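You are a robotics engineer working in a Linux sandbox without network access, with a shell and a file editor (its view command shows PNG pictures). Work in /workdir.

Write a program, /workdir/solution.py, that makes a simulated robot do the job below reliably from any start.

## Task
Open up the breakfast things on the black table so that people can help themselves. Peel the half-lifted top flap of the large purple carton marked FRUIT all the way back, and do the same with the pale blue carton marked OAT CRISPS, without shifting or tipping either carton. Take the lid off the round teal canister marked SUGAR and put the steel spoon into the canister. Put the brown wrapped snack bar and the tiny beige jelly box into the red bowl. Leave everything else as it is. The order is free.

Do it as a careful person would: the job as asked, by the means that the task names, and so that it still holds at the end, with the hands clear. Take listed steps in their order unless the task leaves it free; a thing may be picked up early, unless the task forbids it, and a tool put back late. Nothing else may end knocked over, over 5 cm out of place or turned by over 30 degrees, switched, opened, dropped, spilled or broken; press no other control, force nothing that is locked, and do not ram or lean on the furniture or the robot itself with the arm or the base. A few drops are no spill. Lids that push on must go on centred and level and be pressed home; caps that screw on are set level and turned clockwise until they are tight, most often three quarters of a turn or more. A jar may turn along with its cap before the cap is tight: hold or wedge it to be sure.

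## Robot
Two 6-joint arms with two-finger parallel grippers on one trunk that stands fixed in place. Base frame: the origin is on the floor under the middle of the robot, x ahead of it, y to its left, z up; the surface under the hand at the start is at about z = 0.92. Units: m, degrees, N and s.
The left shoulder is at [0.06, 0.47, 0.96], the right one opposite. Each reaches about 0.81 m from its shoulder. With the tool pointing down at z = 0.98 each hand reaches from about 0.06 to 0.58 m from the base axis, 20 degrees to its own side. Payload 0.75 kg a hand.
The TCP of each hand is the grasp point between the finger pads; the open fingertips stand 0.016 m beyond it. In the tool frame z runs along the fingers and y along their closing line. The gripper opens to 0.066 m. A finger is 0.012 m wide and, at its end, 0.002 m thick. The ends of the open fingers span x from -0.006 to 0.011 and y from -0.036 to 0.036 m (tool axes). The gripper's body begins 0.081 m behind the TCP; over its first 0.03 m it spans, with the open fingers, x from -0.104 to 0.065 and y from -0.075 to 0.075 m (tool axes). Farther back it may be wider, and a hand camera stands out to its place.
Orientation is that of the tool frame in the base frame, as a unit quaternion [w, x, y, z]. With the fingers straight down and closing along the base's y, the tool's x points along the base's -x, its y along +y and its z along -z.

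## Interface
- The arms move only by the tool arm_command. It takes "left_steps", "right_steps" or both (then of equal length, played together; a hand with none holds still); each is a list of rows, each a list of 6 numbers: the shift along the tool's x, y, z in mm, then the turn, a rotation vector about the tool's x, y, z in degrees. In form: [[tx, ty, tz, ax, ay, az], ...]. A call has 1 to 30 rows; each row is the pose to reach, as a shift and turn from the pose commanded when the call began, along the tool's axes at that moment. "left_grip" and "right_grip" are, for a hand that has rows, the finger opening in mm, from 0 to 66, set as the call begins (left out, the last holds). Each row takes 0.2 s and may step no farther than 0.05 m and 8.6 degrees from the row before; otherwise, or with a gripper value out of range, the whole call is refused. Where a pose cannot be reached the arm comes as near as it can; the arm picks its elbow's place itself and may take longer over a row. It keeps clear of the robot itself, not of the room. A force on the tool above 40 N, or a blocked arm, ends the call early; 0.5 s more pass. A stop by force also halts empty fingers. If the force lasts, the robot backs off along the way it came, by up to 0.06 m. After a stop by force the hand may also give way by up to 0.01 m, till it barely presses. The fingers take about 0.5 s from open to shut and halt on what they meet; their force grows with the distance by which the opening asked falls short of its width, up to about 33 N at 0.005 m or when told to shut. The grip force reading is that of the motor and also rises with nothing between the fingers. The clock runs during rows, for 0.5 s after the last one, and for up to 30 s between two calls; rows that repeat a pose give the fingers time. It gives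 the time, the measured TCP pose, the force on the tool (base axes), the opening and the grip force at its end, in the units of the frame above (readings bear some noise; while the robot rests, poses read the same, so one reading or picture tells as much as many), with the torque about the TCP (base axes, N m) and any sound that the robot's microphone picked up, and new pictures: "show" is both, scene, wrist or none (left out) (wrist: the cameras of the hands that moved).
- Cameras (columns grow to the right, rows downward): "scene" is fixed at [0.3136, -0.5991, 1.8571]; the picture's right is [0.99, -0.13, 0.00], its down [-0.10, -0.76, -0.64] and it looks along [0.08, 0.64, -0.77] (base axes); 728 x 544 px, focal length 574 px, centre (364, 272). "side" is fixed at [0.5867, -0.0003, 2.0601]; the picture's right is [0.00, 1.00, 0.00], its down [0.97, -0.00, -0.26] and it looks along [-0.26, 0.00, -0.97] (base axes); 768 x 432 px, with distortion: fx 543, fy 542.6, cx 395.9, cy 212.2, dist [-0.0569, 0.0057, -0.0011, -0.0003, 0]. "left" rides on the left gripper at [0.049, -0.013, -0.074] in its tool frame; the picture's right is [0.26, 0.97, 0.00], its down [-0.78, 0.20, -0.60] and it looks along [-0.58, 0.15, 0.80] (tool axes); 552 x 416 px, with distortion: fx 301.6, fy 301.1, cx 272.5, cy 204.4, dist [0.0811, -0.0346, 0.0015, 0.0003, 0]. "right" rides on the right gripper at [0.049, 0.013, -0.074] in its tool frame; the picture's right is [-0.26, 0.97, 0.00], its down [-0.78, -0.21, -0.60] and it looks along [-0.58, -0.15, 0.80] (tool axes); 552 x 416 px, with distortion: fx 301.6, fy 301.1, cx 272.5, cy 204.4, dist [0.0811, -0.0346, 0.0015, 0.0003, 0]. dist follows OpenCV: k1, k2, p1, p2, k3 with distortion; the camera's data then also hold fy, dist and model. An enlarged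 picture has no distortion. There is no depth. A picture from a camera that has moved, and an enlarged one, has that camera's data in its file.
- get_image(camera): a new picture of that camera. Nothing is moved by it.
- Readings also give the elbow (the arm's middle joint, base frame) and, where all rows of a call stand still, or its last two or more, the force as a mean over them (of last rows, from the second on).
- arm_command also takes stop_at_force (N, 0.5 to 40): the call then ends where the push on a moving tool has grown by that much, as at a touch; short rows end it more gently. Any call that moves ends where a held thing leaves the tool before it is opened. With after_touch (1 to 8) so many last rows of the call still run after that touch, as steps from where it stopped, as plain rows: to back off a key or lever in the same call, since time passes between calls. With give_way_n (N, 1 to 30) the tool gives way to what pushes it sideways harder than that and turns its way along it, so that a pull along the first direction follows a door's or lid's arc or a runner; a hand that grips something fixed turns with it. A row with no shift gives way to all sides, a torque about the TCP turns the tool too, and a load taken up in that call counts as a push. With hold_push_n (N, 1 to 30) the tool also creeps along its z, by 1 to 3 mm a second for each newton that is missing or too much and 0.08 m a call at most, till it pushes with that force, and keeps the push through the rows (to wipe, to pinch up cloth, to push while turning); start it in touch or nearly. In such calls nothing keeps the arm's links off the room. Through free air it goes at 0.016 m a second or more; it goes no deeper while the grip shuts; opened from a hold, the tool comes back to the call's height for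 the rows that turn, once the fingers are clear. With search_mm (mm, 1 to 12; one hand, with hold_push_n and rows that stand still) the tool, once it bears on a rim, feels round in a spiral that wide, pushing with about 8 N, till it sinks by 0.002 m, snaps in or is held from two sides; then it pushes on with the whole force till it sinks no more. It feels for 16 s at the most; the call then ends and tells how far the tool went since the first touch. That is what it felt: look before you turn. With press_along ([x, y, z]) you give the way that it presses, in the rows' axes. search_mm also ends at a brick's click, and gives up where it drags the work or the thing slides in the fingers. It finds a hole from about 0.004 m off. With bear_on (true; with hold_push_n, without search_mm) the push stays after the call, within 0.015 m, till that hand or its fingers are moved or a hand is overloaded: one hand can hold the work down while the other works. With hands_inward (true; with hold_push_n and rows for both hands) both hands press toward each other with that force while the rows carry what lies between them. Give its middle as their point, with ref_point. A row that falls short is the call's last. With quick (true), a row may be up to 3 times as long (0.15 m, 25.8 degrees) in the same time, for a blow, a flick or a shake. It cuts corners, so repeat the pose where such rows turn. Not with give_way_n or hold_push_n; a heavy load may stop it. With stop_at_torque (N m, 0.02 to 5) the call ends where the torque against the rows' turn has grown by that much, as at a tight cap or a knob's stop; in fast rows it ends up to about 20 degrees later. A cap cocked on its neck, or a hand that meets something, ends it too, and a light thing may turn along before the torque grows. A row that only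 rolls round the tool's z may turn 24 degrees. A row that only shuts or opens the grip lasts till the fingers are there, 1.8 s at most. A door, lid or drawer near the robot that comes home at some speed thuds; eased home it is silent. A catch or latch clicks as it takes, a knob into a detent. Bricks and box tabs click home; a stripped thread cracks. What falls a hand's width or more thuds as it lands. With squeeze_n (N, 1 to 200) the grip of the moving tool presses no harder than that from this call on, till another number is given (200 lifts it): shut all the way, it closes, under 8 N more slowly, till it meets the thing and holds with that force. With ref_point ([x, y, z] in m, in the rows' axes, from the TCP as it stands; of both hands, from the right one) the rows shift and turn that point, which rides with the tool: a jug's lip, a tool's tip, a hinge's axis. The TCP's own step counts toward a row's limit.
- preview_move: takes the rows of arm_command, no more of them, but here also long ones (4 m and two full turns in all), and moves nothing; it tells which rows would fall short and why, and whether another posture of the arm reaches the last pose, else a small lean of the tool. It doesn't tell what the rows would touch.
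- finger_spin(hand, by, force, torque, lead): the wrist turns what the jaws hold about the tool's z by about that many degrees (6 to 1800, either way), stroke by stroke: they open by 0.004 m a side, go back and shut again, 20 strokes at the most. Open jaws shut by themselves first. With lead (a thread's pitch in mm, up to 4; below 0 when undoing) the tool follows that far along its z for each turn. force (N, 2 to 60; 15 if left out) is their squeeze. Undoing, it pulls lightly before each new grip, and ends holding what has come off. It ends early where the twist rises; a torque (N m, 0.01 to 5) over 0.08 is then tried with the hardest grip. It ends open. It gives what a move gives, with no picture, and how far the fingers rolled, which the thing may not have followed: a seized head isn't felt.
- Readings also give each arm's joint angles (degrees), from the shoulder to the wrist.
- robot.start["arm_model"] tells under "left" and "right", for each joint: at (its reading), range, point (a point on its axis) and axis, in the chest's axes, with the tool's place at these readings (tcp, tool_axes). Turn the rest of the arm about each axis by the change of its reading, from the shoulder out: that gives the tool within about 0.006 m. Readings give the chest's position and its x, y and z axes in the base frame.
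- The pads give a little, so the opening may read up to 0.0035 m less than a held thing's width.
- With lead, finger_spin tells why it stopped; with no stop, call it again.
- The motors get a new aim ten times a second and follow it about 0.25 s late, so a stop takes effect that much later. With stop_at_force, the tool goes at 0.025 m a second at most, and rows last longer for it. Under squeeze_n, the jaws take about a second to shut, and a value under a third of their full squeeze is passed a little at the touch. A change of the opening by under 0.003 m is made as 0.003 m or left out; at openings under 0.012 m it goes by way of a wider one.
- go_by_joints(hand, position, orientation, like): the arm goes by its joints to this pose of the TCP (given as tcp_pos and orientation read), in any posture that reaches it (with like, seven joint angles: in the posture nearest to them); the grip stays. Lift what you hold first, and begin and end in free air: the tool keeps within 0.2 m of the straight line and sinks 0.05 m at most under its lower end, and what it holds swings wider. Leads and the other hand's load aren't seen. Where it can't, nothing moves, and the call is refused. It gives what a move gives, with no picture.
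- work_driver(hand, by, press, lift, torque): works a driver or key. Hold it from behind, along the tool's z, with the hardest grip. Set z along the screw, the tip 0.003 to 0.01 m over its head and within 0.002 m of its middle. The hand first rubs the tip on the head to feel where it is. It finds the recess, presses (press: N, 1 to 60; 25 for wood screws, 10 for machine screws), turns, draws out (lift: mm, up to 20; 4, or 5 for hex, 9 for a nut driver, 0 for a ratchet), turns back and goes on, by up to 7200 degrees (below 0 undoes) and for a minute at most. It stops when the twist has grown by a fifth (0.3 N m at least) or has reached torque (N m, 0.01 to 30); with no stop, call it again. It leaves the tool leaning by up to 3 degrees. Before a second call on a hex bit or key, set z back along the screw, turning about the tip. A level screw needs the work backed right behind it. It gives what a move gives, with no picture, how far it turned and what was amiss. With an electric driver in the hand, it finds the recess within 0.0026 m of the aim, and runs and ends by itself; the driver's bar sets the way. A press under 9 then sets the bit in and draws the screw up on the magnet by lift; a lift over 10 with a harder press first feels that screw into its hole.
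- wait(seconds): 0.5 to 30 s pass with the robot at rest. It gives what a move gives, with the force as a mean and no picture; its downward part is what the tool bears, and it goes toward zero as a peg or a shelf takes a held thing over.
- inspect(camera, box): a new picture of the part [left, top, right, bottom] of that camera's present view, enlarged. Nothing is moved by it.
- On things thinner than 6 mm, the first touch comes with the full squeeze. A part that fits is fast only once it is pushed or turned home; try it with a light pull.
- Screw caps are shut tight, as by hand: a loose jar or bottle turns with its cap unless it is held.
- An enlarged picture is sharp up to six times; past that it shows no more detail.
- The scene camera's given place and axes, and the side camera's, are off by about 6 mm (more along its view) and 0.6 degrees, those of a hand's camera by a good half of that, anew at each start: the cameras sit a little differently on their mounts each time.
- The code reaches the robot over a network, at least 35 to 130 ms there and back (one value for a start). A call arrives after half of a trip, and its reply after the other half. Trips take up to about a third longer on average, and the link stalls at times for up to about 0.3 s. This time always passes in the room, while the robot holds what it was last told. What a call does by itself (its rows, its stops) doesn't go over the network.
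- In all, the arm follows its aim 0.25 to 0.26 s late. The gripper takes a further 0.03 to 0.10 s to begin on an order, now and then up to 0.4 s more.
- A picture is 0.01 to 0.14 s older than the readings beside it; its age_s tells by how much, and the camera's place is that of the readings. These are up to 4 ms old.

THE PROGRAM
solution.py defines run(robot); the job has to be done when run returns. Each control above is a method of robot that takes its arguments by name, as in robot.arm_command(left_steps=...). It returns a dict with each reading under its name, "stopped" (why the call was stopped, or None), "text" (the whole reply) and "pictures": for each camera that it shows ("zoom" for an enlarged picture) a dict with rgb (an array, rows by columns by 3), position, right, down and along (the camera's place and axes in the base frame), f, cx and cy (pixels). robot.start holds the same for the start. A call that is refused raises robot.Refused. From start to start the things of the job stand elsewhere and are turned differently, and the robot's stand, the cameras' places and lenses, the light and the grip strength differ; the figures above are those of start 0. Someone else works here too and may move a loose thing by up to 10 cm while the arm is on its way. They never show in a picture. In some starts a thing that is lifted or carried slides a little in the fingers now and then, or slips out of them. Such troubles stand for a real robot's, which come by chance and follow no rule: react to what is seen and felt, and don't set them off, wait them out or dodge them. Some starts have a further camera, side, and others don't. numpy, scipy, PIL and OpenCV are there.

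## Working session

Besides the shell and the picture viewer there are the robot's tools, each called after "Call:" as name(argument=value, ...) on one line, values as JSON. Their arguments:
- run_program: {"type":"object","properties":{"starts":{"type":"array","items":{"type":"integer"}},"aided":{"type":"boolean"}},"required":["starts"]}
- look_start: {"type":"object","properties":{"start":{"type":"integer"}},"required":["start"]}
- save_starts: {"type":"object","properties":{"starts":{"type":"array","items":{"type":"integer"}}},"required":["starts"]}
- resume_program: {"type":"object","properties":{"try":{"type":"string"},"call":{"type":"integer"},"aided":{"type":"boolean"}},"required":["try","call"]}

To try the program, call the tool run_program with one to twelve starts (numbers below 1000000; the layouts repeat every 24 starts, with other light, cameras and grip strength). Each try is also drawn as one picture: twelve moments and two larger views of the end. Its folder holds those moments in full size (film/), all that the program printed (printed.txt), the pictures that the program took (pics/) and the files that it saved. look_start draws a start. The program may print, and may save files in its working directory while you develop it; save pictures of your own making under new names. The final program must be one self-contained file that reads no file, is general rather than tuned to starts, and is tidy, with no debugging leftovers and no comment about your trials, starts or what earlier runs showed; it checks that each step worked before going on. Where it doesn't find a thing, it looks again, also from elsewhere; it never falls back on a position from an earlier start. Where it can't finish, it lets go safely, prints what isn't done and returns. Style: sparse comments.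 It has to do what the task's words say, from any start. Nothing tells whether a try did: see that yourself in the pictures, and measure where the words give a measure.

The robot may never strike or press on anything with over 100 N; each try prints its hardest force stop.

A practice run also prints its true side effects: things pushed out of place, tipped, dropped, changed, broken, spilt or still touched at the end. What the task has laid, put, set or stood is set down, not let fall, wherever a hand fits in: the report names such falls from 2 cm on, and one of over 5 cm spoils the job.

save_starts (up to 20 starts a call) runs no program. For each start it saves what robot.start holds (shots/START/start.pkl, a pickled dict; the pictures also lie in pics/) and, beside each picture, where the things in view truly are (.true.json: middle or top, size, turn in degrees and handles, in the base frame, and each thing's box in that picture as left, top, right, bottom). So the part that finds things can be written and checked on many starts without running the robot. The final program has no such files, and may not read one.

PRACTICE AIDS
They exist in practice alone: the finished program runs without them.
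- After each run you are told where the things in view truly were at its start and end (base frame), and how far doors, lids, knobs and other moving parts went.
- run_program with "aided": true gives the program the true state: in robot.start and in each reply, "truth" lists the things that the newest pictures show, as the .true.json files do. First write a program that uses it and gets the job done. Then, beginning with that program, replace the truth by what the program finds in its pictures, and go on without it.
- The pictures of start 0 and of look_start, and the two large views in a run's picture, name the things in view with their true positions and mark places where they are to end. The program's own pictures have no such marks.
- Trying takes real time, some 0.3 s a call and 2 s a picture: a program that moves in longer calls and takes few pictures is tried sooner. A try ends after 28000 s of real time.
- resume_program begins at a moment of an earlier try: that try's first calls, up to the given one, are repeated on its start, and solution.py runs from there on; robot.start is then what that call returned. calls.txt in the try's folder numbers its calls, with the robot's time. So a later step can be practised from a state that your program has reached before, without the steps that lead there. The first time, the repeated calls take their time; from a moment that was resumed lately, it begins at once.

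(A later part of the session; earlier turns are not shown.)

```bash
cd /workdir; cat src/d_find.py src/e_kinematics.py src/f_arm.py
```

```text
class Search:
    """Fits the silhouette of one thing to the colours in some views, leaving out their hidden pixels."""

    def __init__(self, thing, views, hidden, within=9.0):
        self.thing, self.views, self.hidden, self.within = thing, views, hidden, within
        self.colour = COLOUR[thing.name]
        self.weights = [{colour: view.evidence(colour) * ~mask for _, colour, _ in thing.patches()}
                        for view, mask in zip(views, hidden)]
        self.turns = thing.name in ('bar', 'jelly', 'spoon')

    def at(self, x):
        return replace(self.thing, pos=np.array([x[0], x[1], self.thing.pos[2]]), yaw=x[2] if self.turns else self.thing.yaw)

    def allowed(self, pos, margin=0.0):
        return in_work_area(pos, margin) & (norm(pos[..., :2] - self.thing.pos[:2]) < self.within + margin)

    def score(self, x):
        thing = self.at(x)
        return sum(weight * view.total(weights[colour], points) * view.pixel_size(thing.pos) ** 1.5
                   for points, colour, weight in thing.patches() for view, weights in zip(self.views, self.weights))

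    def refine(self, pos, yaw, levels=4):
        n = 3 if self.turns else 2
        return climb(self.score, [pos[0], pos[1], yaw][:n], [0.008, 0.008, 0.12][:n], levels)

    def marks(self, thing):
        """For each view: how well the thing fills its silhouette without spilling over, and its share and pixels in sight."""
        patches = [(points, weight) for points, colour, weight in thing.patches() if colour == self.colour]
        marks = np.zeros((len(self.views), 3))
        for mark, view, weights, hidden in zip(marks, self.views, self.weights, self.hidden):
            inside, core, wider = np.zeros((3, *view.shape), bool)
            area = 0
            for points, weight in patches:
                inside = inside | view.region(points) if weight > 0 else inside & ~view.region(points)
                core |= view.region(points, 0.005)
                wider |= view.region(points, 0.014)
                area += np.sign(weight) * cv2.contourArea(view.hull(points)) / 256
            seen, rim = inside & ~hidden, wider & ~core & ~hidden
            if seen.sum() > 40 and rim.sum() > 10:
                fill = np.clip(weights[self.colour][seen] * 0.8 + 0.4, 0, 1).mean()
                spill = np.clip(weights[self.colour][rim] * 1.4 - 0.4, 0, 1).mean()
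                mark[:] = fill - spill, min(1, seen.sum() / max(area, 1)), seen.sum()
                if thing.name == 'spoon':
                    ridge = max(view.ridge(thing.world([(-0.088, y, 0.002), (0.01, y, 0.013)]), hidden) for y in (-0.002, 0, 0.002))
                    mark[0] += 0.15 * np.clip(ridge - 0.8, -1.8, 0.7)
        return marks

    def judge(self, x):
        thing = self.at(x)
        quality, share, _ = self.marks(thing).T
        weight = share ** 2 / [view.pixel_size(thing.pos) for view in self.views]
        return replace(thing, quality=quality @ weight / max(weight.sum(), 1e-9), seen=share.max())

    def blob_seeds(self, view, weight):
        mask = cv2.morphologyEx(np.uint8(weight > 0.9), cv2.MORPH_OPEN, np.ones((2, 2)))
        _, _, stats, middles = cv2.connectedComponentsWithStats(cv2.morphologyEx(mask, cv2.MORPH_CLOSE, np.ones((5, 5))))
        height = (TABLE + self.thing.outline()[:, 2].max()) / 2
        found = []
        for k in 1 + np.argsort(-stats[1:, cv2.CC_STAT_AREA])[:30]:
            pos = view.on_plane(middles[k], height)
            if stats[k, cv2.CC_STAT_AREA] * view.pixel_size(pos) ** 2 > 2.5e-4 and self.allowed(pos, 0.05):
                found.append(pos)
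        return [(pos, yaw * DEG) for pos in found[:5] for yaw in ((0, 60, 120) if self.turns else (0,))]

    def spoon_seeds(self, cell=0.002):
        """Matched filter on the table plane: contrast along the spoon and none beside it."""
        plane = table_grid(cell, 0.1) + UP * 0.008
        flat = sum(view.sample(weights[self.colour], view.project(plane)) * (view.depth(plane) > 0.02)
                   for view, weights in zip(self.views, self.weights))
        found = []
        for yaw in np.arange(0, 360, 6) * DEG:
            kernel = np.zeros((121, 121), np.float32)
            for points, _, weight in replace(self.thing, pos=np.zeros(3), yaw=yaw).patches():
                hull = cv2.convexHull(np.int32((points[:, 1::-1] / cell + 60) * 16))
                kernel += weight * cv2.fillConvexPoly(np.zeros(kernel.shape, np.uint8), hull, 1, shift=4)
            gap = ndimage.distance_transform_edt(kernel == 0)
            beside = (gap > 2) & (gap < 7)
            response = cv2.filter2D(flat, -1, kernel / kernel.sum() - beside / np.float32(beside.sum()))
            response[~self.allowed(plane)] = -9
            k = np.unravel_index(response.argmax(), response.shape)
            found.append((response[k], plane[k], yaw))
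        return [seed[1:] for seed in sorted(found, key=lambda seed: -seed[0])[:8]]

    def nearby(self):
        return self.judge(self.refine(self.thing.pos, self.thing.yaw)[0])

    def anywhere(self):
        if self.thing.name == 'spoon':
            seeds = self.spoon_seeds()
        else:
            seeds = [seed for view, weights in zip(self.views, self.weights) for seed in self.blob_seeds(view, weights[self.colour])]
        seeds = sorted(seeds, key=lambda seed: -self.score([*seed[0][:2], seed[1]]))[:24]
        distinct = []
        for x, _ in sorted((self.refine(*seed, 2) for seed in seeds), key=lambda fit: -fit[1]):
            if self.allowed(x) and all(norm(x[:2] - other[:2]) > 0.03 for other in distinct):
                distinct.append(x)
        fits = [self.judge(self.refine(x, x[-1])[0]) for x in distinct[:4]]
        return max(fits, key=merit, default=replace(self.thing, quality=0, seen=0))


def merit(fit):
    return fit.quality * min(1, fit.seen / 0.7) ** 0.5


# ---------------------------------------------------------------- the arms

UPPER_ARM, FOREARM, HAND = 0.3059, 0.300, 0.1998
JOINT_RANGE = np.array([[-170, -85, 22, -160, 14, -168], [170, 77, 150, 160, 121, 168]]) * DEG
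WIDE, TIP_X, TIP_Z = 0.066, 0.0032, 0.016


def pointing(azimuth, pitch, roll=0.0):
    """Tool axes that point along an azimuth and below the level by a pitch."""
    return rot(2, azimuth) @ rot(1, np.pi / 2 + pitch) @ rot(2, roll)


def poses_between(start, end, steps):
    spin = turn_vector(end[1] @ start[1].T)
    return [(start[0] + share * (end[0] - start[0]), turn(share * spin) @ start[1]) for share in np.linspace(0, 1, steps + 1)]


def forward(shoulder, q):
    """TCP, tool axes, elbow and wrist at these joint angles."""
    upper, fore = rot(2, q[0]) @ rot(1, q[1]), rot(2, q[0]) @ rot(1, q[1] + q[2])
    axes = fore @ rot(2, q[3]) @ rot(1, q[4]) @ rot(2, q[5])
    elbow = shoulder + UPPER_ARM * upper[:, 2]
    wrist = elbow + FOREARM * fore[:, 2]
    return wrist + HAND * axes[:, 2], axes, elbow, wrist


def inverse(shoulder, pos, axes):
    v = pos - HAND * axes[:, 2] - shoulder
    bend = np.arccos(np.clip((v @ v - UPPER_ARM ** 2 - FOREARM ** 2) / (2 * UPPER_ARM * FOREARM), -1, 1))
    waist = np.arctan2(v[1], v[0])
    lean = np.arctan2(norm(v[:2]), v[2]) - np.arctan2(FOREARM * np.sin(bend), UPPER_ARM + FOREARM * np.cos(bend))
    m = (rot(2, waist) @ rot(1, lean + bend)).T @ axes
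    return np.array([waist, lean, bend, np.arctan2(m[1, 2], m[0, 2]), np.arccos(np.clip(m[2, 2], -1, 1)),
                     np.arctan2(m[2, 1], -m[2, 0])])


def finger(opening, side, depths=np.arange(7) * 0.012):
    """Points along the four long edges of one finger, in the tool frame, by their depth behind its tip."""
    return np.array([[TIP_X + sign * (0.0048 + flare * d), side * (opening / 2 + y + splay * d), TIP_Z - d]
                     for d in depths for sign in (-1, 1) for flare, y, splay in ((0.348, 0, 0.094), (0.21, 0.0027, 0.41))])


def hand_balls(opening):
    """The gripper as rows of x, y, z and radius in the tool frame."""
    fingers = np.vstack([finger(opening, -1), finger(opening, 1)])
    body = [[0, y, -0.085, 0.026] for y in (-0.055, -0.028, 0, 0.028, 0.055)]
    body += [[0.053, y, -0.084, 0.018] for y in (-0.015, 0.015)]
    body += [[0.035, 0, -0.105, 0.022], [-0.008, 0, -0.118, 0.035], [-0.05, 0, -0.125, 0.02],
             [-0.088, 0, -0.118, 0.034], [0, 0, -0.16, 0.032], [0, 0, -0.2, 0.038]]
    return np.vstack([np.c_[fingers, np.zeros(len(fingers))], body])


class Setback(Exception):
    """A step did not go as planned and has to be begun again."""


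class Impasse(Setback):
    """A step cannot be done as things stand."""


class FixedCamera:
    spread = np.r_[[0.6 * DEG] * 3, [0.008] * 3]
    drift = np.zeros(6)

    def __init__(self, name):
        self.name, self.error = name, np.zeros(6)

    def reading(self, view):
        return view.origin, view.axes

    def place(self, reading, error):
        return reading[0] + error[3:], reading[1] @ turn(error[:3]).T


class Arm:
    """An arm with its camera. Its error is six joint offsets, a shift of the hand, and a turn and a shift of the lens."""
    spread = np.r_[np.array([1, 0.5, 0.5, 3, 2, 2.5]) * DEG, 0.003, 0.004, 0.003, [0.35 * DEG] * 3, [0.0008] * 3]
    drift = np.r_[np.array([0.05, 0.05, 0.07, 0.1, 0.1, 0.1]) * DEG, [0.0004] * 3, np.zeros(6)]

    def __init__(self, robot, name, things):
        start = robot.start
        self.robot, self.name, self.things = robot, name, things
        self.shoulder = np.add(start['chest position'], start['arm_model'][name]['point'][1])
        self.side = np.sign(self.shoulder[1])
        self.error, self.load = np.zeros(15), None
        self.note(start)
        self.home, self.aim, self.bias = self.read, self.read, np.zeros(6)
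        pos, axes = forward(self.shoulder, self.read)[:2]
        view = View(start['pictures'][name])
        self.lens, self.lens_axes = (view.origin - pos) @ axes, view.axes @ axes
        view.origin, view.axes = self.lens, self.lens_axes
        for side in (-1, 1):
            view.hidden |= view.region(finger(WIDE, side), 0.003)
        self.window = view

    def note(self, reply):
        w, *xyz = reply[f'{self.name}_orientation']
        self.read = inverse(self.shoulder, np.array(reply[f'{self.name}_tcp_pos']), Rotation.from_quat([*xyz, w]).as_matrix())
        self.opening = reply[f'{self.name}_opening']

    def base(self, error=None):
        error = self.error if error is None else error
        return error[6:9] + forward(self.shoulder, self.home)[0] - forward(0, self.home + error[:6])[0]

    @property
    def joints(self):
        return self.read + self.error[:6]

    @property
    def pose(self):
        return forward(self.base(), self.joints)[:2]

    def reading(self, view):
        axes = view.axes.T @ self.lens_axes
        return inverse(self.shoulder, view.origin - axes @ self.lens, axes)

    def place(self, reading, error):
        pos, axes = forward(self.base(error), reading + error[:6])[:2]
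        axes = axes @ turn(error[9:12])
        return pos + axes @ (self.lens + error[12:]), self.lens_axes @ axes.T

    def find_lens(self, views):
        """Find where the camera sits on the hand from the edges of the open fingers."""
        view, tone = self.window, np.mean([each.tone for each in views], axis=0)
        lines = []
        for side in (-1, 1):
            corners = finger(WIDE, side, (0, 0.032, 0.045))
            lines += [np.linspace(corners[a], corners[b], 14)[1:-1] for a, b in ((8, 0), (0, 2), (3, 7))]
        points = np.vstack(lines)
        along = np.repeat([np.subtract(*view.project(line[[0, -1]])) for line in lines], 12, axis=0)
        across = along[:, ::-1] * [1, -1] / norm(along)[:, None]
        for step, blur in ((0.0015, 2.5), (0.0002, 0.7)):
            soft = cv2.GaussianBlur(tone, (0, 0), blur)
            shifts = self.error[12:] + step * np.array(list(product(range(-7, 8), repeat=3)))
            pixels = view.project(points - shifts[:, None])
            slope = norm(view.sample(soft, pixels + across * (blur + 0.5)) - view.sample(soft, pixels - across * (blur + 0.5)))
            self.error[12:] = shifts[np.sqrt(slope).mean(1).argmax()]

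    def balls(self, q, hand=None, base=None):
        """Centres and radii of balls that fill the arm, its hand and its load."""
        hand = self.hand() if hand is None else hand
        base = self.base() if base is None else base
        pos, axes, elbow, wrist = forward(base, q)
        share = np.arange(1, 9)[:, None] / 8
        links = np.vstack([base + share * (elbow - base), elbow + share * (wrist - elbow)])
        return np.vstack([hand[:, :3] @ axes.T + pos, links]), np.r_[hand[:, 3], np.full(len(links), 0.04)]

    def hand(self):
        load = [] if self.load is None else [np.c_[self.load, np.zeros(len(self.load))]]
        return np.vstack([hand_balls(self.opening), *load])

    def solve(self, pos, axes):
        """Joint angles for this pose, or None if it is out of reach."""
        q = inverse(self.base(), pos, axes)
        read = q - self.error[:6]
        return q if ((read > JOINT_RANGE[0]) & (read < JOINT_RANGE[1])).all() else None

    def clearance(self, path, hand=None, touch=()):
        """The least gap along a path of joint angles. Fingers and load may touch the things named, or the table."""
        if any(q is None for q in path):
            return -1.0
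        hand, base = self.hand() if hand is None else hand, self.base()
        points, radii = (np.concatenate(part) for part in zip(*(self.balls(q, hand, base) for q in path)))
        near = points[:, 2] < TABLE + 0.36
        points, radii = points[near], radii[near]
        x, y, z = points.T
        gaps = {name: thing.gap(points) for name, thing in self.things.items()}
        gaps.update(table=np.where(x > 0.2, z - TABLE, 1), clutter=np.maximum(y - WORK_AREA[0, 1], z - TABLE - 0.17))
        return min((gap - radii)[(radii > 0) | (name not in touch)].min(initial=0.08) for name, gap in gaps.items())

    def room(self, poses, hand=None, touch=()):
        return self.clearance([self.solve(*pose) for pose in poses], hand, touch)

    def sight(self, pos, axes, points, skip):
        """The share of the points that the camera would see from this pose, past the open fingers and the things."""
        local = (points - pos) @ axes
        seen = (self.window.sample(self.window.hidden, self.window.project(local), 1)[0] < 0.5) & (self.window.depth(local) > 0.05)
        rays = np.linspace(points, pos + axes @ self.lens, 16)[1:].reshape(-1, 3)
        for name, thing in self.things.items():
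            if name not in skip:
                seen &= (thing.gap(rays) > 0.004).reshape(15, -1).all(0)
        return seen.mean()

    def vantage(self, points, choices, skip=(), ranges=(0.22, 0.29, 0.36)):
        """The posture with the best view of the points, among choices of tool axes that are given with a cost."""
        middle, options = (points.min(0) + points.max(0)) / 2, []
        for (cost, axes), distance, slant in product(choices, ranges, (0.25, 0.45)):
            pos = middle - axes @ (self.lens + distance * np.array([-slant, 0.1 * self.side, 1]) / np.hypot(1, slant))
            q = self.solve(pos, axes)
            if q is not None:
                options.append((cost + distance + 0.03 * norm(q - self.joints), (pos, axes)))
        pose, _ = cheapest(options, lambda pose: 2 - 2 * self.sight(*pose, points, skip) if self.room([pose]) > 0.03 else np.inf)
        if pose is None:
            raise Setback(f'no place to look from for the {self.name} arm')
        return self.solve(*pose)

    def bearing(self, point):
        return np.arctan2(*(point - self.shoulder)[1::-1])

    def lag(self, way):
        """How far the command must lead each joint to turn it this way. The shoulder's friction grows with its load."""
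        pos, _, elbow, wrist = forward(0, self.read)
        lever = norm((0.36 * elbow + 0.43 * wrist + 0.21 * pos)[:2])
        return self.bias + (0.17 - np.array([0.3, 0.4 + 5 * lever, 1.05, 0.35, 0.4, 0.3]) * (way < 0)) * DEG

    def play(self, path, rest=1, grip=None, **options):
        """One call through these joint angles, after rows that take up the joints' play. Returns why it was stopped."""
        start, way = self.read, path[-1] - self.joints
        lead = np.clip(self.aim - start, self.lag(-1) - 0.4 * DEG, self.lag(1) + 0.4 * DEG)
        lead = np.where(abs(way) > 0.25 * DEG, self.lag(way), lead)
        aims = [*np.linspace(self.aim, start + lead, int(abs(start + lead - self.aim).max() / (1.5 * DEG) + 1.6))[1:],
                *(q - self.error[:6] + lead for q in path)]
        pos0, axes0 = forward(0, self.aim)[:2]
        rows = [np.r_[(pos - pos0) @ axes0 * 1000, turn_vector(axes0.T @ axes) / DEG].tolist()
                for pos, axes, *_ in (forward(0, aim) for aim in aims)]
        options[f'{self.name}_steps'] = rows + rows[-1:] * rest
        if grip is not None:
            options[f'{self.name}_grip'] = float(np.clip(grip, 0, WIDE) * 1000)
        reply = self.robot.arm_command(**options)
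        self.note(reply)
        if reply['stopped'] or 'commanded pose' in reply['text']:
            self.aim = self.read
        else:
            self.aim, moved = aims[-1], self.read - start
            self.bias += 0.35 * np.clip(self.aim - self.read - self.lag(moved), -DEG, DEG) * (abs(moved) > 0.3 * DEG)
        return reply['stopped']

    def move(self, path, **options):
        stopped = self.play(path, **options)
        if stopped:
            raise Setback(f'the {self.name} arm {stopped}')

    def sweep(self, between, stride, **options):
        """Follow between(share), which leads from the present joint angles to the goal, in rows of a safe length."""
        for _ in range(8):
            way = between()
            poses = [forward(0, way(share)) for share in np.linspace(0, 1, 25)]
            rows = int(24 * max(max(norm(a[0] - b[0]) / stride, norm(turn_vector(a[1].T @ b[1])) / (6.8 * DEG))
                                for a, b in zip(poses, poses[1:]))) + 1
            self.move([way(k / rows) for k in range(1, min(rows, 17) + 1)], **options)
            if rows <= 17:
                return

    def swing(self, goal, **options):
        def between():
            start = self.joints
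            return lambda share: start + share * (goal - start)
        self.sweep(between, 0.045 if self.load is None else 0.03, **options)

    def line(self, goal, goal_axes=None, stride=0.025, **options):
        goal_axes = self.pose[1] if goal_axes is None else goal_axes

        def between():
            (pos, axes), base = self.pose, self.base()
            spin = turn_vector(goal_axes @ axes.T)
            return lambda share: inverse(base, pos + share * (goal - pos), turn(share * spin) @ axes)
        self.sweep(between, stride, **options)

    def glide(self, start, end, step, lag=1.0):
        """Go from pose to pose in short calls, which make up for the joints' lag. Returns the way left if held back."""
        length = norm(end[0] - start[0])
        along = (end[0] - start[0]) / max(length, 1e-9)
        for pose in poses_between(start, end, int(length / step) + 1)[1:]:
            before = self.pose[0]
            self.line(*pose, stride=step * 0.6)
            if (pose[0] - self.pose[0]) @ along > lag and (self.pose[0] - before) @ along < 0.0012:
                return norm(end[0] - self.pose[0])
        return 0.0

    def settle(self, pose, within):
        target = pose[0]
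        for _ in range(3):
            if norm(self.pose[0] - pose[0]) > within:
                self.line(target, pose[1])
                target = target + (pose[0] - self.pose[0]) * 0.6

    def sink(self, height):
        """Go on down to this height of the TCP, unless the fingers land on something first."""
        for step in (0.001, 0.003, 0.003):
            pos = self.pose[0]
            if pos[2] < height + 0.001:
                return
            self.line(np.r_[pos[:2], height - step])
            if step > 0.001 and self.pose[0][2] > pos[2] - 0.0005:
                return

    def nod(self, drop):
        """Lower the fingers by the wrist alone, which has the least play."""
        pos, axes = self.pose
        side = np.cross(UP, axes[:, 2])
        nodded = turn(side / norm(side) ** 2 * drop / HAND) @ axes
        self.move([inverse(self.base(), pos + HAND * (nodded - axes)[:, 2], nodded)])

    def grip(self, opening, force=200):
        """Set the fingers. A thing that shifts between them may end the call, so it is repeated."""
        for _ in range(3):
            if not self.play([self.joints], rest=4, grip=opening, squeeze_n=force):
                return

    def withdraw(self):
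        pos, axes = self.pose
        moves = [(UP - axes[:, 2]) * 0.036, UP * 0.01 - axes[:, 2] * 0.055, UP * 0.06, UP * 0.03]
        ways = [poses_between((pos, axes), (pos + move, axes), 3)[1:] for move in moves]
        gaps = [self.room(way) + self.room(way[-1:]) for way in ways]
        if self.room([(pos, axes)]) < 0.03 and max(gaps) > -1:
            self.line(*ways[np.argmax(gaps)][-1], stride=0.012)

    def raised(self, q):
        """Some postures above this one."""
        pos, axes = forward(self.base(), q)[:2]
        lifts = [(0, 0.06), (0, 0.13), (0.06, 0.06), (0.07, 0.16), (0.14, 0.12), (0.14, 0.24)]
        back = (self.shoulder - pos) * [1, 1, 0] / norm((self.shoulder - pos)[:2])
        found = [self.solve(pos + back * away + UP * rise, axes) for away, rise in lifts]
        return [each for each in found if each is not None]

    def route(self, goal):
        """The postures on the shortest way to the goal that keeps clear of the things."""
        start, hand = self.joints, self.hand()
        high = [(start + goal) / 2 * [1, 0, 0, 0, 1, 1] + [0, lean, bend, 0, 0, 0] for lean, bend in ((-0.3, 1.2), (-0.1, 0.8))]
        routes = [[start, *first, *middle, *last, goal] for first in [[]] + [[q] for q in self.raised(start)]
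                  for middle in [[]] + [[q] for q in high] for last in [[]] + [[q] for q in self.raised(goal)]]
        routes.sort(key=lambda route: sum(0.1 + norm(step * [3, 3, 2, 1, 1, 0.5]) for step in np.diff(route, axis=0)))
        needs = [min(0.035, self.clearance([q], hand) - 0.003) for q in (start, goal)]
        legs = {}

        def spare(a, b):
            key = a.tobytes() + b.tobytes()
            if key not in legs:
                need = min(needs[0] if a is start else 0.035, needs[1] if b is goal else 0.035)
                legs[key] = self.clearance(np.linspace(a, b, int(norm(b - a) / 0.06) + 3), hand) - need
            return legs[key]

        for slack in (0, 0.015):
            for route in routes:
                if all(spare(a, b) > -slack for a, b in zip(route, route[1:])):
                    return route[1:]
        raise Setback(f'no clear way for the {self.name} arm')

    def travel(self, goal):
        """Go to a posture around the things. An empty hand opens on the way."""
        if goal is None:
            raise Setback(f'a pose is out of reach of the {self.name} arm')
        for q in self.route(goal):
            self.swing(q, grip=WIDE if self.load is None else None)
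```

```bash
cd /workdir; cat src/g_world.py src/h_plan.py
```

```text
# ---------------------------------------------------------------- what is where

LANDMARKS = ('bowl', 'canister', 'fruit')
GOOD_FIT = {'bowl': 0.55, 'canister': 0.5, 'fruit': 0.35, 'oat': 0.4, 'lid': 0.5, 'bar': 0.35, 'jelly': 0.55, 'spoon': 0.55}
VESSELS = {'bar': ('bowl', 0.028, 0.045), 'jelly': ('bowl', 0.016, 0.055), 'lid': ('canister', LID_SEAT, 0.035)}


class World:
    """Estimates the places of the things and the errors of all cameras together, as one Kalman filter."""

    def __init__(self, robot):
        self.robot, self.things, self.aligned, self.pushed = robot, {}, set(), set()
        self.arms = {name: Arm(robot, name, self.things) for name in ('left', 'right')}
        self.fixed = [name for name in robot.start['pictures'] if name in ('scene', 'side')]
        self.cameras = {**self.arms, **{name: FixedCamera(name) for name in self.fixed}}
        self.models = {name: Thing(name, UP * TABLE, size=SIZES.get(name, ())) for name in COLOUR}
        spreads = {**{name: camera.spread for name, camera in self.cameras.items()}, **{name: np.ones(4) for name in COLOUR}}
        self.cov = np.diag(np.concatenate(list(spreads.values())) ** 2)
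        ends = np.cumsum([len(spread) for spread in spreads.values()])
        self.pending = np.zeros(len(self.cov))
        self.index = {name: np.arange(end - len(spread), end) for (name, spread), end in zip(spreads.items(), ends)}

    def put(self, thing, spread=0.03):
        """Enter a thing at a new and still uncertain place."""
        k = self.index[thing.name]
        self.things[thing.name] = thing
        self.cov[k], self.cov[:, k], self.pending[k] = 0, 0, 0
        self.cov[k, k] = np.array([spread, spread, 0.03 if thing.name in CARTONS else 0.3, 0.03]) ** 2

    def snap(self, name):
        camera = self.cameras[name]
        view = View(self.robot.get_image(camera=name)['pictures'][name])
        view.camera, view.reading = camera, camera.reading(view)
        view.origin, view.axes = camera.place(view.reading, camera.error)
        for arm in self.arms.values():
            if arm is camera:
                view.opening, view.load = arm.opening, arm.load
            else:
                centres, radii = arm.balls(arm.joints)
                view.hide_balls(centres, radii + 0.012)
        return view

    def prepare(self, view):
        camera = view.camera
        view.origin, view.axes = camera.place(view.reading, camera.error)
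        if camera.name in self.arms:
            pos, axes = forward(camera.base(), view.reading + camera.error[:6])[:2]
            load = [] if view.load is None else [(view.load, 0.008)]
            for points, grow in [(finger(view.opening, side), 0.0015) for side in (-1, 1)] + load:
                view.hidden |= view.region(points @ axes.T + pos, grow)
        view.classify()

    def hidden(self, view, thing, everything=False):
        """The pixels of a view in which other things stand before this one, or anywhere."""
        foot = np.array([[*view.origin[:2], TABLE + 0.01]])
        before = [other for name, other in self.things.items() if name not in (thing.name, thing.inside)
                  and (everything or other.inside == thing.name or other.gap(foot) < thing.gap(foot))]
        return np.any([view.hidden] + [view.silhouette(other, 0.004) for other in before], axis=0)

    def search(self, thing, views, everything=False, within=9.0):
        return Search(thing, views, [self.hidden(view, thing, everything) for view in views], within)

    def align(self, views):
        """First bearings for cameras that may still be some degrees off."""
        sightings = []
        for name in LANDMARKS:
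            model = self.things.get(name, self.models[name])
            fits = [(view, Search(model, [view], [view.hidden]).anywhere()) for view in views]
            fits = [(view, fit) for view, fit in fits if merit(fit) > GOOD_FIT[name] and fit.seen > 0.45]
            if fits:
                middle = np.median([fit.pos for _, fit in fits], axis=0)
                if name not in self.things:
                    self.put(min((fit for _, fit in fits), key=lambda fit: norm(fit.pos - middle)))
                sightings += [(view, fit) for view, fit in fits if norm(fit.pos - self.things[name].pos) < 0.08]
        self.adjust(views, sightings)
        self.aligned |= {view.camera.name for view, _ in sightings}

    def shown(self, thing, views):
        """How well the thing fits in each of the views that should show it."""
        return [quality for quality, share, pixels in self.search(thing, views).marks(thing) if share > 0.2 or pixels > 1000]

    def locate(self, name, views):
        """Whether the views show the thing, at its last place or at a new one."""
        known, need = self.things.get(name), GOOD_FIT[name]
        if not known:
            return self.discover(self.models[name], views)
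        shown = self.shown(known, views)
        if not shown:
            return name in LANDMARKS and self.discover(known, views, 0.16)
        search = self.search(known, views)
        still, fit = search.judge([*known.pos[:2], known.yaw]), search.nearby()
        if fit.quality > max(need, still.quality + (0.15 if fit.near(known) else 0.05)) and fit.seen > 0.45:
            self.put(fit)
            return True
        faint = 0.4 if name == 'spoon' else need + 0.1
        return still.quality > need or self.discover(known, views, 0.16) or max(shown) > faint

    def discover(self, last, views, within=9.0):
        """Look for a thing at a new place: on the table, or else in or on the vessel that can take it."""
        name = last.name
        homes = [(replace(last, pos=np.r_[last.pos[:2], TABLE], inside=''), within)]
        vessel, height, play = VESSELS.get(name, ('', 0, 0))
        if vessel in self.things:
            homes.append((replace(last, pos=self.things[vessel].pos + UP * height, inside=vessel), play))
        sizes = [SIZES[name], tuple(np.take(SIZES[name], [0, 2, 1]))] if name == 'jelly' else [last.size]
        for model, radius in homes:
            fits = [self.search(replace(model, size=size), views, True, radius).anywhere() if name not in LANDMARKS
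                    else Search(model, views, [view.hidden for view in views], radius).anywhere() for size in sizes]
            fit = max(fits, key=lambda fit: merit(fit) + 0.08 * (fit.size == sizes[0]))
            core = (fit.outline() + fit.outline().mean(0)) / 2
            free = fit.inside or all(other.gap(core).min() > -0.006 for other in self.things.values() if other.name != name)
            if merit(fit) > GOOD_FIT[name] + 0.05 and fit.seen > 0.45 and free:
                self.put(fit)
                return True
        return False

    def lose(self, thing):
        """Forget where a thing is, apart from a hint."""
        self.things.pop(thing.name, None)
        self.models[thing.name] = replace(thing, pos=np.r_[thing.pos[:2], TABLE], inside='')

    def find_flap(self, name, views):
        """Set a flap to the angle at which it covers the most bare card."""
        carton, k = self.things[name], self.index[name][3]
        cards = [np.where(view.masks['beige'] | view.masks['brown'], 1, -1) * view.pixel_size(carton.pos) ** 1.5
                 * ~(self.hidden(view, carton) | view.region(carton.world(block(*carton.size)))) for view in views]
        self.things[name] = max((replace(carton, flap=angle) for angle in np.arange(10, 173, 2) * DEG), key=lambda each: sum(
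            view.total(card, each.world(each.shells()[1])) for view, card in zip(views, cards)))
        self.cov[k], self.cov[:, k], self.cov[k, k] = 0, 0, 0.1 ** 2

    def study(self, views, names):
        """Update the estimate from these views; returns the names of the things that they show."""
        for view in views:
            self.prepare(view)
            k = self.index[view.camera.name]
            self.cov[k, k] += view.camera.drift ** 2
        if any(view.camera.name not in self.aligned for view in views):
            self.align(views)
        found = [name for name in COLOUR if name in names and self.locate(name, views)]
        for name in found:
            k = self.index[name]
            self.cov[k, k] += np.array([0.001, 0.001, 0.005, 0]) ** 2
            if name in self.pushed:
                self.cov[k, k] += np.array([0.008, 0.002, 0.02, 0]) ** 2
                self.find_flap(name, views)
                self.pushed.remove(name)
        sightings = []
        for name, thing in self.things.items():
            if name in found or name in LANDMARKS + CARTONS:
                sightings += [(view, thing) for view, (quality, share, pixels) in zip(views, self.search(thing, views).marks(thing))
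                              if (share > 0.15 or pixels > 1000) and quality > (0.2 if name in found else GOOD_FIT[name])]
        self.cov, self.pending = self.adjust(views, sightings), 0 * self.pending
        return found

    def adjust(self, views, sightings):
        """Move cameras and things until the outlines lie on the edges in the views. Returns the new covariance."""
        prior = np.linalg.inv(self.cov)
        masks = [self.hidden(view, thing) for view, thing in sightings]
        for turn_number, reach in enumerate((10, 10, 7, 5, 3, 2, 2)):
            normal, pull = prior.copy(), -prior @ self.pending
            for (view, first), hidden in zip(sightings, masks):
                k = np.r_[self.index[view.camera.name], self.index[first.name]]
                slopes, misses = self.edge_terms(view, first if turn_number == 0 else None, first.name, hidden, reach)
                normal[np.ix_(k, k)] += slopes.T @ slopes
                pull[k] += slopes.T @ misses
            step = np.linalg.solve(normal, pull)
            self.pending += step
            for name, camera in self.cameras.items():
                camera.error = camera.error + step[self.index[name]]
            for name, thing in self.things.items():
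                self.things[name] = thing.shifted(step[self.index[name]])
        for view in views:
            view.origin, view.axes = view.camera.place(view.reading, view.camera.error)
        return np.linalg.inv(normal)

    def edge_terms(self, view, guess, name, hidden, reach):
        """Weighted distances from one outline to its edges, and their slopes over the camera's and the thing's values."""
        camera, thing = view.camera, self.things[name]
        view.origin, view.axes = camera.place(view.reading, camera.error)
        guess = guess or thing
        mix, normals = view.contour(guess, hidden)
        if len(mix) < 8:
            return np.zeros((0, len(camera.error) + 4)), np.zeros(0)
        eye, moved = guess.local(view.origin), copy(view)

        def across(change, base=thing):
            moved.origin, moved.axes = camera.place(view.reading, camera.error + change[:-4])
            each = base.shifted(change[-4:])
            return (moved.project(mix @ each.world(np.vstack(each.shells() + each.details(eye)))) * normals).sum(1)

        steps = np.eye(len(camera.error) + 4) * 1e-5
        corners = guess.world(np.vstack(guess.shells() + guess.details(eye)))
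        offsets, found = view.edges(view.project(mix @ corners), normals, reach)
        now = across(0 * steps[0])
        slopes = np.transpose([across(step) - now for step in steps]) / 1e-5
        misses = across(0 * steps[0], guess) + offsets - now
        noise = np.hypot(0.6, 0.0007 / view.pixel_size(thing.pos)) * max(1, len(mix) / 25) ** 0.5
        weight = found / noise / np.hypot(1, offsets / (reach / 3.5))
        return slopes * weight[:, None], misses * weight

    def shows_handle(self, view):
        """Whether something thin leans in the canister."""
        canister = self.things['canister']
        hidden = np.float32(view.hidden | ~view.region(canister.world(SHAPES['rim'])))
        return any(view.ridge(canister.world(np.array([(0.007, skew, 0.055), (0.047, 0, 0.14)]) @ rot(2, angle).T), hidden) > 0.55
                   for angle, skew in product(np.arange(0, 360, 2) * DEG, (0, -0.008, 0.008, -0.016, 0.016)))

    def clutter(self, views, radius, cell=0.002):
        """Points on the table's plane, and the share of a disc around each that does not look like bare table."""
        plane = table_grid(cell, 0.15)
        total, weights = 0.2, 1
        for view in views:
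            pixels = view.project(plane)
            hidden = np.any([view.hidden] + [view.silhouette(thing, 0.004) for thing in self.things.values()], axis=0)
            shown = ndimage.binary_erosion((view.sample(hidden, pixels, 1) < 0.1) & (view.depth(plane) > 0.02), iterations=4)
            colour = np.log(view.sample(view.balanced, pixels) + 0.05)
            light = ndimage.grey_opening(colour.mean(2), 11)
            tint = norm(cv2.blur(colour - colour.mean(2, keepdims=True), (7, 7)))
            rough = ndimage.gaussian_gradient_magnitude(light, 1.5) / cell
            odd = np.clip(np.max([tint / 0.03 - 1.3, rough / 40 - 0.2, light / 0.2 - 3], axis=0), 0, 1)
            weight = shown * 0.02 / view.pixel_size(plane.mean((0, 1)))
            total, weights = total + weight * odd, weights + weight
        disc = cv2.getStructuringElement(cv2.MORPH_ELLIPSE, (2 * int(radius / cell) + 1,) * 2)
        return plane[::5, ::5], cv2.filter2D(total / weights, -1, disc / disc.sum())[::5, ::5]


# ---------------------------------------------------------------- plans

def stretch_cost(q):
    """A nearly straight arm moves less truly and feels less."""
    return max(0, 55 - q[2] / DEG) ** 2 / 900


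def flap_tip(arm, axes):
    """The foremost upper corner of the lower finger while the open hand lies on its side."""
    return max(finger(WIDE, -arm.side, [0])[::2], key=lambda corner: axes[0] @ corner)


def flap_line(carton):
    """The way of a fingertip, as x and z from the hinge, and the hand's pitch. The tip slides outward on the flap and the
    finger passes close under the tuck tab: any lower would tip the carton, any higher would lift it by the tab."""
    width = carton.size[0]
    return [(-width - 0.09, 0.021, 17), (-width - 0.025, 0.012, 17), (-0.0185, 0.0113, 17), (-0.0102, width - 0.021, 17),
            (-0.001, width - 0.011, 17), (0.014, width - 0.008, 17), (width - 0.023, width - 0.018, 20),
            (width - 0.015, 0.019, 24), (width - 0.022, 0.007, 27)]


def flap_poses(arm, carton, style):
    (y, azimuth), poses = style, []
    for x, z, pitch in flap_line(carton):
        axes = pointing(azimuth, pitch * DEG, arm.side * np.pi / 2 + azimuth / 3)
        poses.append((carton.world([x + carton.size[0] / 2, y, z + carton.size[2]]) - axes @ flap_tip(arm, axes), axes))
    return poses


def flap_style(arm, carton):
    """Where along the flap the finger works, and from which side."""
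    planner = copy(arm)
    planner.things = {**arm.things, carton.name: replace(carton, flap=FLAP_OPEN)}
    side = np.sign(arm.shoulder[1] - carton.pos[1])
    options = [(3 * y + 0.2 * share, (y * side, arm.bearing(carton.pos) * share))
               for y, share in product((0.02, 0.04, 0.055), (0, 0.35, 0.7, 1))]

    def extra(style):
        path = [planner.solve(*pose) for pose in flap_poses(arm, carton, style)]
        cost = squeeze_cost(planner.clearance(path, hand_balls(WIDE), (carton.name,)), 0.003, 0.02)
        return cost if cost == np.inf else cost + stretch_cost(path[-2])
    return cheapest(options, extra)[0]


def backed_off(pos, axes):
    """A pose higher up and farther back, in the plane between the jaws."""
    return pos + (UP - axes[2, 1] * axes[:, 1] - axes[:, 2]) * 0.036, axes


@dataclass
class Hold:
    """A way to take a thing: TCP and tool axes in its frame, the axes once the jaws have squared it up, and its width."""
    point: np.ndarray
    axes: np.ndarray
    squared: np.ndarray
    width: float

    def poses(self, thing):
        """The pose above the thing and the pose at it."""
        pose = thing.world(self.point), rot(2, thing.yaw) @ self.axes
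        return backed_off(*pose), pose

    def placed(self, pos, axes):
        return pos + axes @ self.point, axes @ self.squared

    def left(self, thing, pos, axes):
        """The thing as the tool leaves it at this pose."""
        frame = axes @ self.squared.T
        return replace(thing, pos=pos - frame @ self.point, yaw=np.arctan2(frame[1, 0], frame[0, 0]))

    def load(self, thing):
        points = np.vstack(thing.shells())
        return (points[::len(points) // 40 + 1] - self.point) @ self.squared

    @property
    def opening(self):
        return min(WIDE, self.width + 0.028)


def span(size, point, axes):
    """How far the jaws must open to pass round a box on their way to this pose."""
    x, y, z = ((np.array(list(product(*np.linspace([-0.5, -0.5, 0], [0.5, 0.5, 1], 9).T))) * size - point) @ axes).T
    passed = (z < TIP_Z + 0.003) & (abs(x - TIP_X) < 0.012 + 0.348 * (TIP_Z - z))
    return 2 * (abs(y) - 0.094 * (TIP_Z - z))[passed].max()


def holds(thing, goal):
    """Ways to take a thing, each with a cost."""
    tilts, skews, liked = np.arange(-44, 45, 11), [(0, 0)], 0
    if thing.name == 'lid':
        spots, floor = [(0, 0, 0.036)], 0.0265
        ways = [(angle, 0.021, 0) for angle in range(0, 180, 20)]
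    elif thing.name == 'spoon':
        spots, floor, ways = [(-0.05, 0, 0.0055), (-0.02, 0, 0.0085), (0.005, 0, 0.012)], 0, [(0, 0.01, 0)]
        skews = [(0, 0), (-12, 0), (12, 0), (-22, 0), (22, 0), (0, -6), (0, 6)]
        if goal == 'canister':
            spots, tilts, liked = spots[:1], np.arange(-42, 1, 7), -21
    else:
        length, width, height = thing.size
        spots, floor, tilts = [(0, 0, max(height - 0.014, height / 2))], 0.002, np.arange(-66, 67, 11)
        ways = [(0, width, 0.6 * (width > 0.04))] + [(90, length, 0.6)] * (length < 0.06)
        skews = list(product((0, -9, 9, -18, 18, -27, 27), (0, -8, 8, -18, 18)))
    options = []
    for spot, (angle, width, cost), flip, tilt, (twist, lean) in product(spots, ways, (0, np.pi), tilts, skews):
        squared = rot(2, angle * DEG) @ rot(1, np.pi + tilt * DEG) @ rot(2, flip)
        axes = rot(2, twist * DEG) @ squared @ rot(0, lean * DEG)
        point = spot - axes[:, 2] * (TIP_Z - min(0.011, spot[2]))
        corners = np.vstack([finger(width, side, [0]) for side in (-1, 1)]) @ axes.T + point
        point[2] += max(0, floor - corners[:, 2].min())
        need = max(width, span(thing.size, point, axes)) if thing.name == 'jelly' else width
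        if need < WIDE - 0.005:
            cost += ((tilt - liked) / 55) ** 2 + abs(twist) / 40 + abs(lean) / 20 + 200 * max(0, need - 0.054)
            options.append((cost, Hold(point, axes, squared, need)))
    return options


def bowl_floor(bowl, points):
    """Height of the bowl's inside under each point."""
    radius, height = PROFILES['bowl'][:-1].T
    return bowl.pos[2] + np.interp(norm((points - bowl.pos)[:, :2]) + 0.0035, radius, np.maximum(height + 0.003, 0.007))


def rests_in_bowl(thing, bowl, other):
    """Places for a thing in the bowl: in the middle, or beside what is there. Each is a cost and a way down."""
    if other:
        yaws = other.yaw + np.arange(4) * np.pi / 2
        spots = [(yaw, other.world([0, side * (other.size[1] / 2 + 0.003 + abs(block(*thing.size) @ rot(2, yaw - other.yaw)[1]).max()), 0]))
                 for yaw in yaws for side in (-1, 1)]
    else:
        spots = [(yaw, bowl.pos) for yaw in np.arange(0, 360, 15) * DEG]
    options = []
    for yaw, pos in spots:
        points = replace(thing, pos=pos * [1, 1, 0], yaw=yaw).outline()
        pos = np.r_[pos[:2], (bowl_floor(bowl, points) - points[:, 2]).max() - 0.004 * bool(other and thing.name == 'jelly')]
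        options.append((15 * norm((pos - bowl.pos)[:2]), [(pos + UP * 0.06, rot(2, yaw)), (pos, rot(2, yaw))]))
    return options


def rests_on_table(arm, thing, points, clutter):
    """The freest places on the table. A thing that is to be taken up again needs room for the hand as well."""
    balls = [(0, height, PROFILES['lid'][0, 0]) for height in (0.005, 0.045)]
    if thing.size:
        balls = [(share * thing.size[0], 0.01, 0.03) for share in (-0.35, 0, 0.35)] + [(-0.07 * (thing.name == 'spoon'), 0.085, 0.07)]
    crowding = []
    for _, height, radius in balls:
        cost = 25 * clutter * (height < 0.05)
        for name, other in arm.things.items():
            if name != thing.name:
                gap = other.gap(points.reshape(-1, 3) + UP * height).reshape(clutter.shape) - radius
                cost = cost + 2 * np.clip(1 - gap / (0.05 if name in ('spoon', 'bowl') else 0.03), 0, 2) ** 2 + 99 * (gap < 0.008)
        crowding.append(cost)
    options, cell = [], norm(points[0, 1] - points[0, 0])
    for yaw in np.arange(0, 360, 20) * DEG:
        frame = rot(2, yaw)
        cost = np.max([ndimage.shift(each, -ball[0] * frame[:2, 0] / cell, order=0, cval=99) for ball, each in zip(balls, crowding)], 0)
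        cost += norm((points - thing.pos)[..., :2]) + 40 * np.maximum(0, norm(points - arm.shoulder) - 0.5)
        for _ in range(5):
            spot = points.reshape(-1, 3)[cost.argmin()]
            if cost.min() < 9:
                options.append((cost.min(), [(spot + UP * 0.06, frame), (spot, frame)]))
            cost[norm(points - spot) < 0.025] = 99
    return options


def rests_in_canister(canister):
    """Ways for the spoon to go in upright and to end leaning, with its tip on the floor."""
    options, tip = [], np.array([SIZES['spoon'][0] / 2, 0, 0.012])
    for spin, side, lean in product(np.arange(0, 360, 15), (0, -45, 45, -90, 90, 180), (26, 18)):
        upright, away = rot(2, spin * DEG) @ rot(1, np.pi / 2), rot(2, (spin + 180 + side) * DEG)
        tips = canister.pos + UP * 0.165, canister.pos + UP * 0.009 - away[:, 0] * 0.021
        frames = [turn(away[:, 1] * angle * DEG) @ upright for angle in (4, lean)]
        options.append((abs(side) / 400 + (26 - lean) / 50, [(point - axes @ tip, axes) for point, axes in zip(tips, frames)]))
    return options


def best_rest(arm, thing, hold, rests, touch):
    """The tool's poses above and at the best of the rests, and its cost."""
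    load, hand = hold.load(thing), hand_balls(hold.width + 0.01)
    load = np.c_[load, np.zeros(len(load))]
    options = []
    for cost, way in rests:
        poses = [hold.placed(*pose) for pose in way]
        path = [arm.solve(*pose) for pose in poses]
        if all(q is not None for q in path):
            options.append((cost + 0.08 * abs(path[1][3]) + 0.03 * abs(path[1][5]) + 0.2 * norm(path[1] - path[0]) + stretch_cost(path[1]), poses))

    def extra(poses):
        path = [arm.solve(*pose) for pose in poses_between(*poses, 3)]
        return squeeze_cost(min(arm.clearance(path, hand, touch[1:]), arm.clearance(path, load, touch) + 0.005), 0.002, 0.015)
    return cheapest(options, extra)


def best_hold(arm, thing, rests, touch):
    """The best hold for taking a thing to one of the rests."""
    planner = copy(arm)
    planner.things = {name: other for name, other in arm.things.items() if name != thing.name}
    options = []
    for cost, hold in holds(thing, touch[0]):
        path = [arm.solve(*pose) for pose in hold.poses(thing)]
        if all(q is not None for q in path):
            options.append((cost + 0.08 * abs(path[1][3]) + 0.04 * abs(path[1][5]) + 0.2 * norm(path[1] - path[0]) + stretch_cost(path[1]), hold))
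    least, own = min((cost for cost, _ in rests), default=0), ('table', thing.name, thing.inside)

    def extra(hold):
        poses = hold.poses(thing)
        squared = hold.left(thing, *poses[1]).outline()
        gaps = [other.gap(squared).min() + 0.005 for name, other in planner.things.items() if name not in own]
        cost = squeeze_cost(min(arm.room(poses_between(*poses, 2), hand_balls(hold.opening), own), *gaps), 0.003, 0.02)
        return cost if cost == np.inf else cost + best_rest(planner, thing, hold, rests, touch)[1] - least
    return cheapest(options, extra)[0]
```

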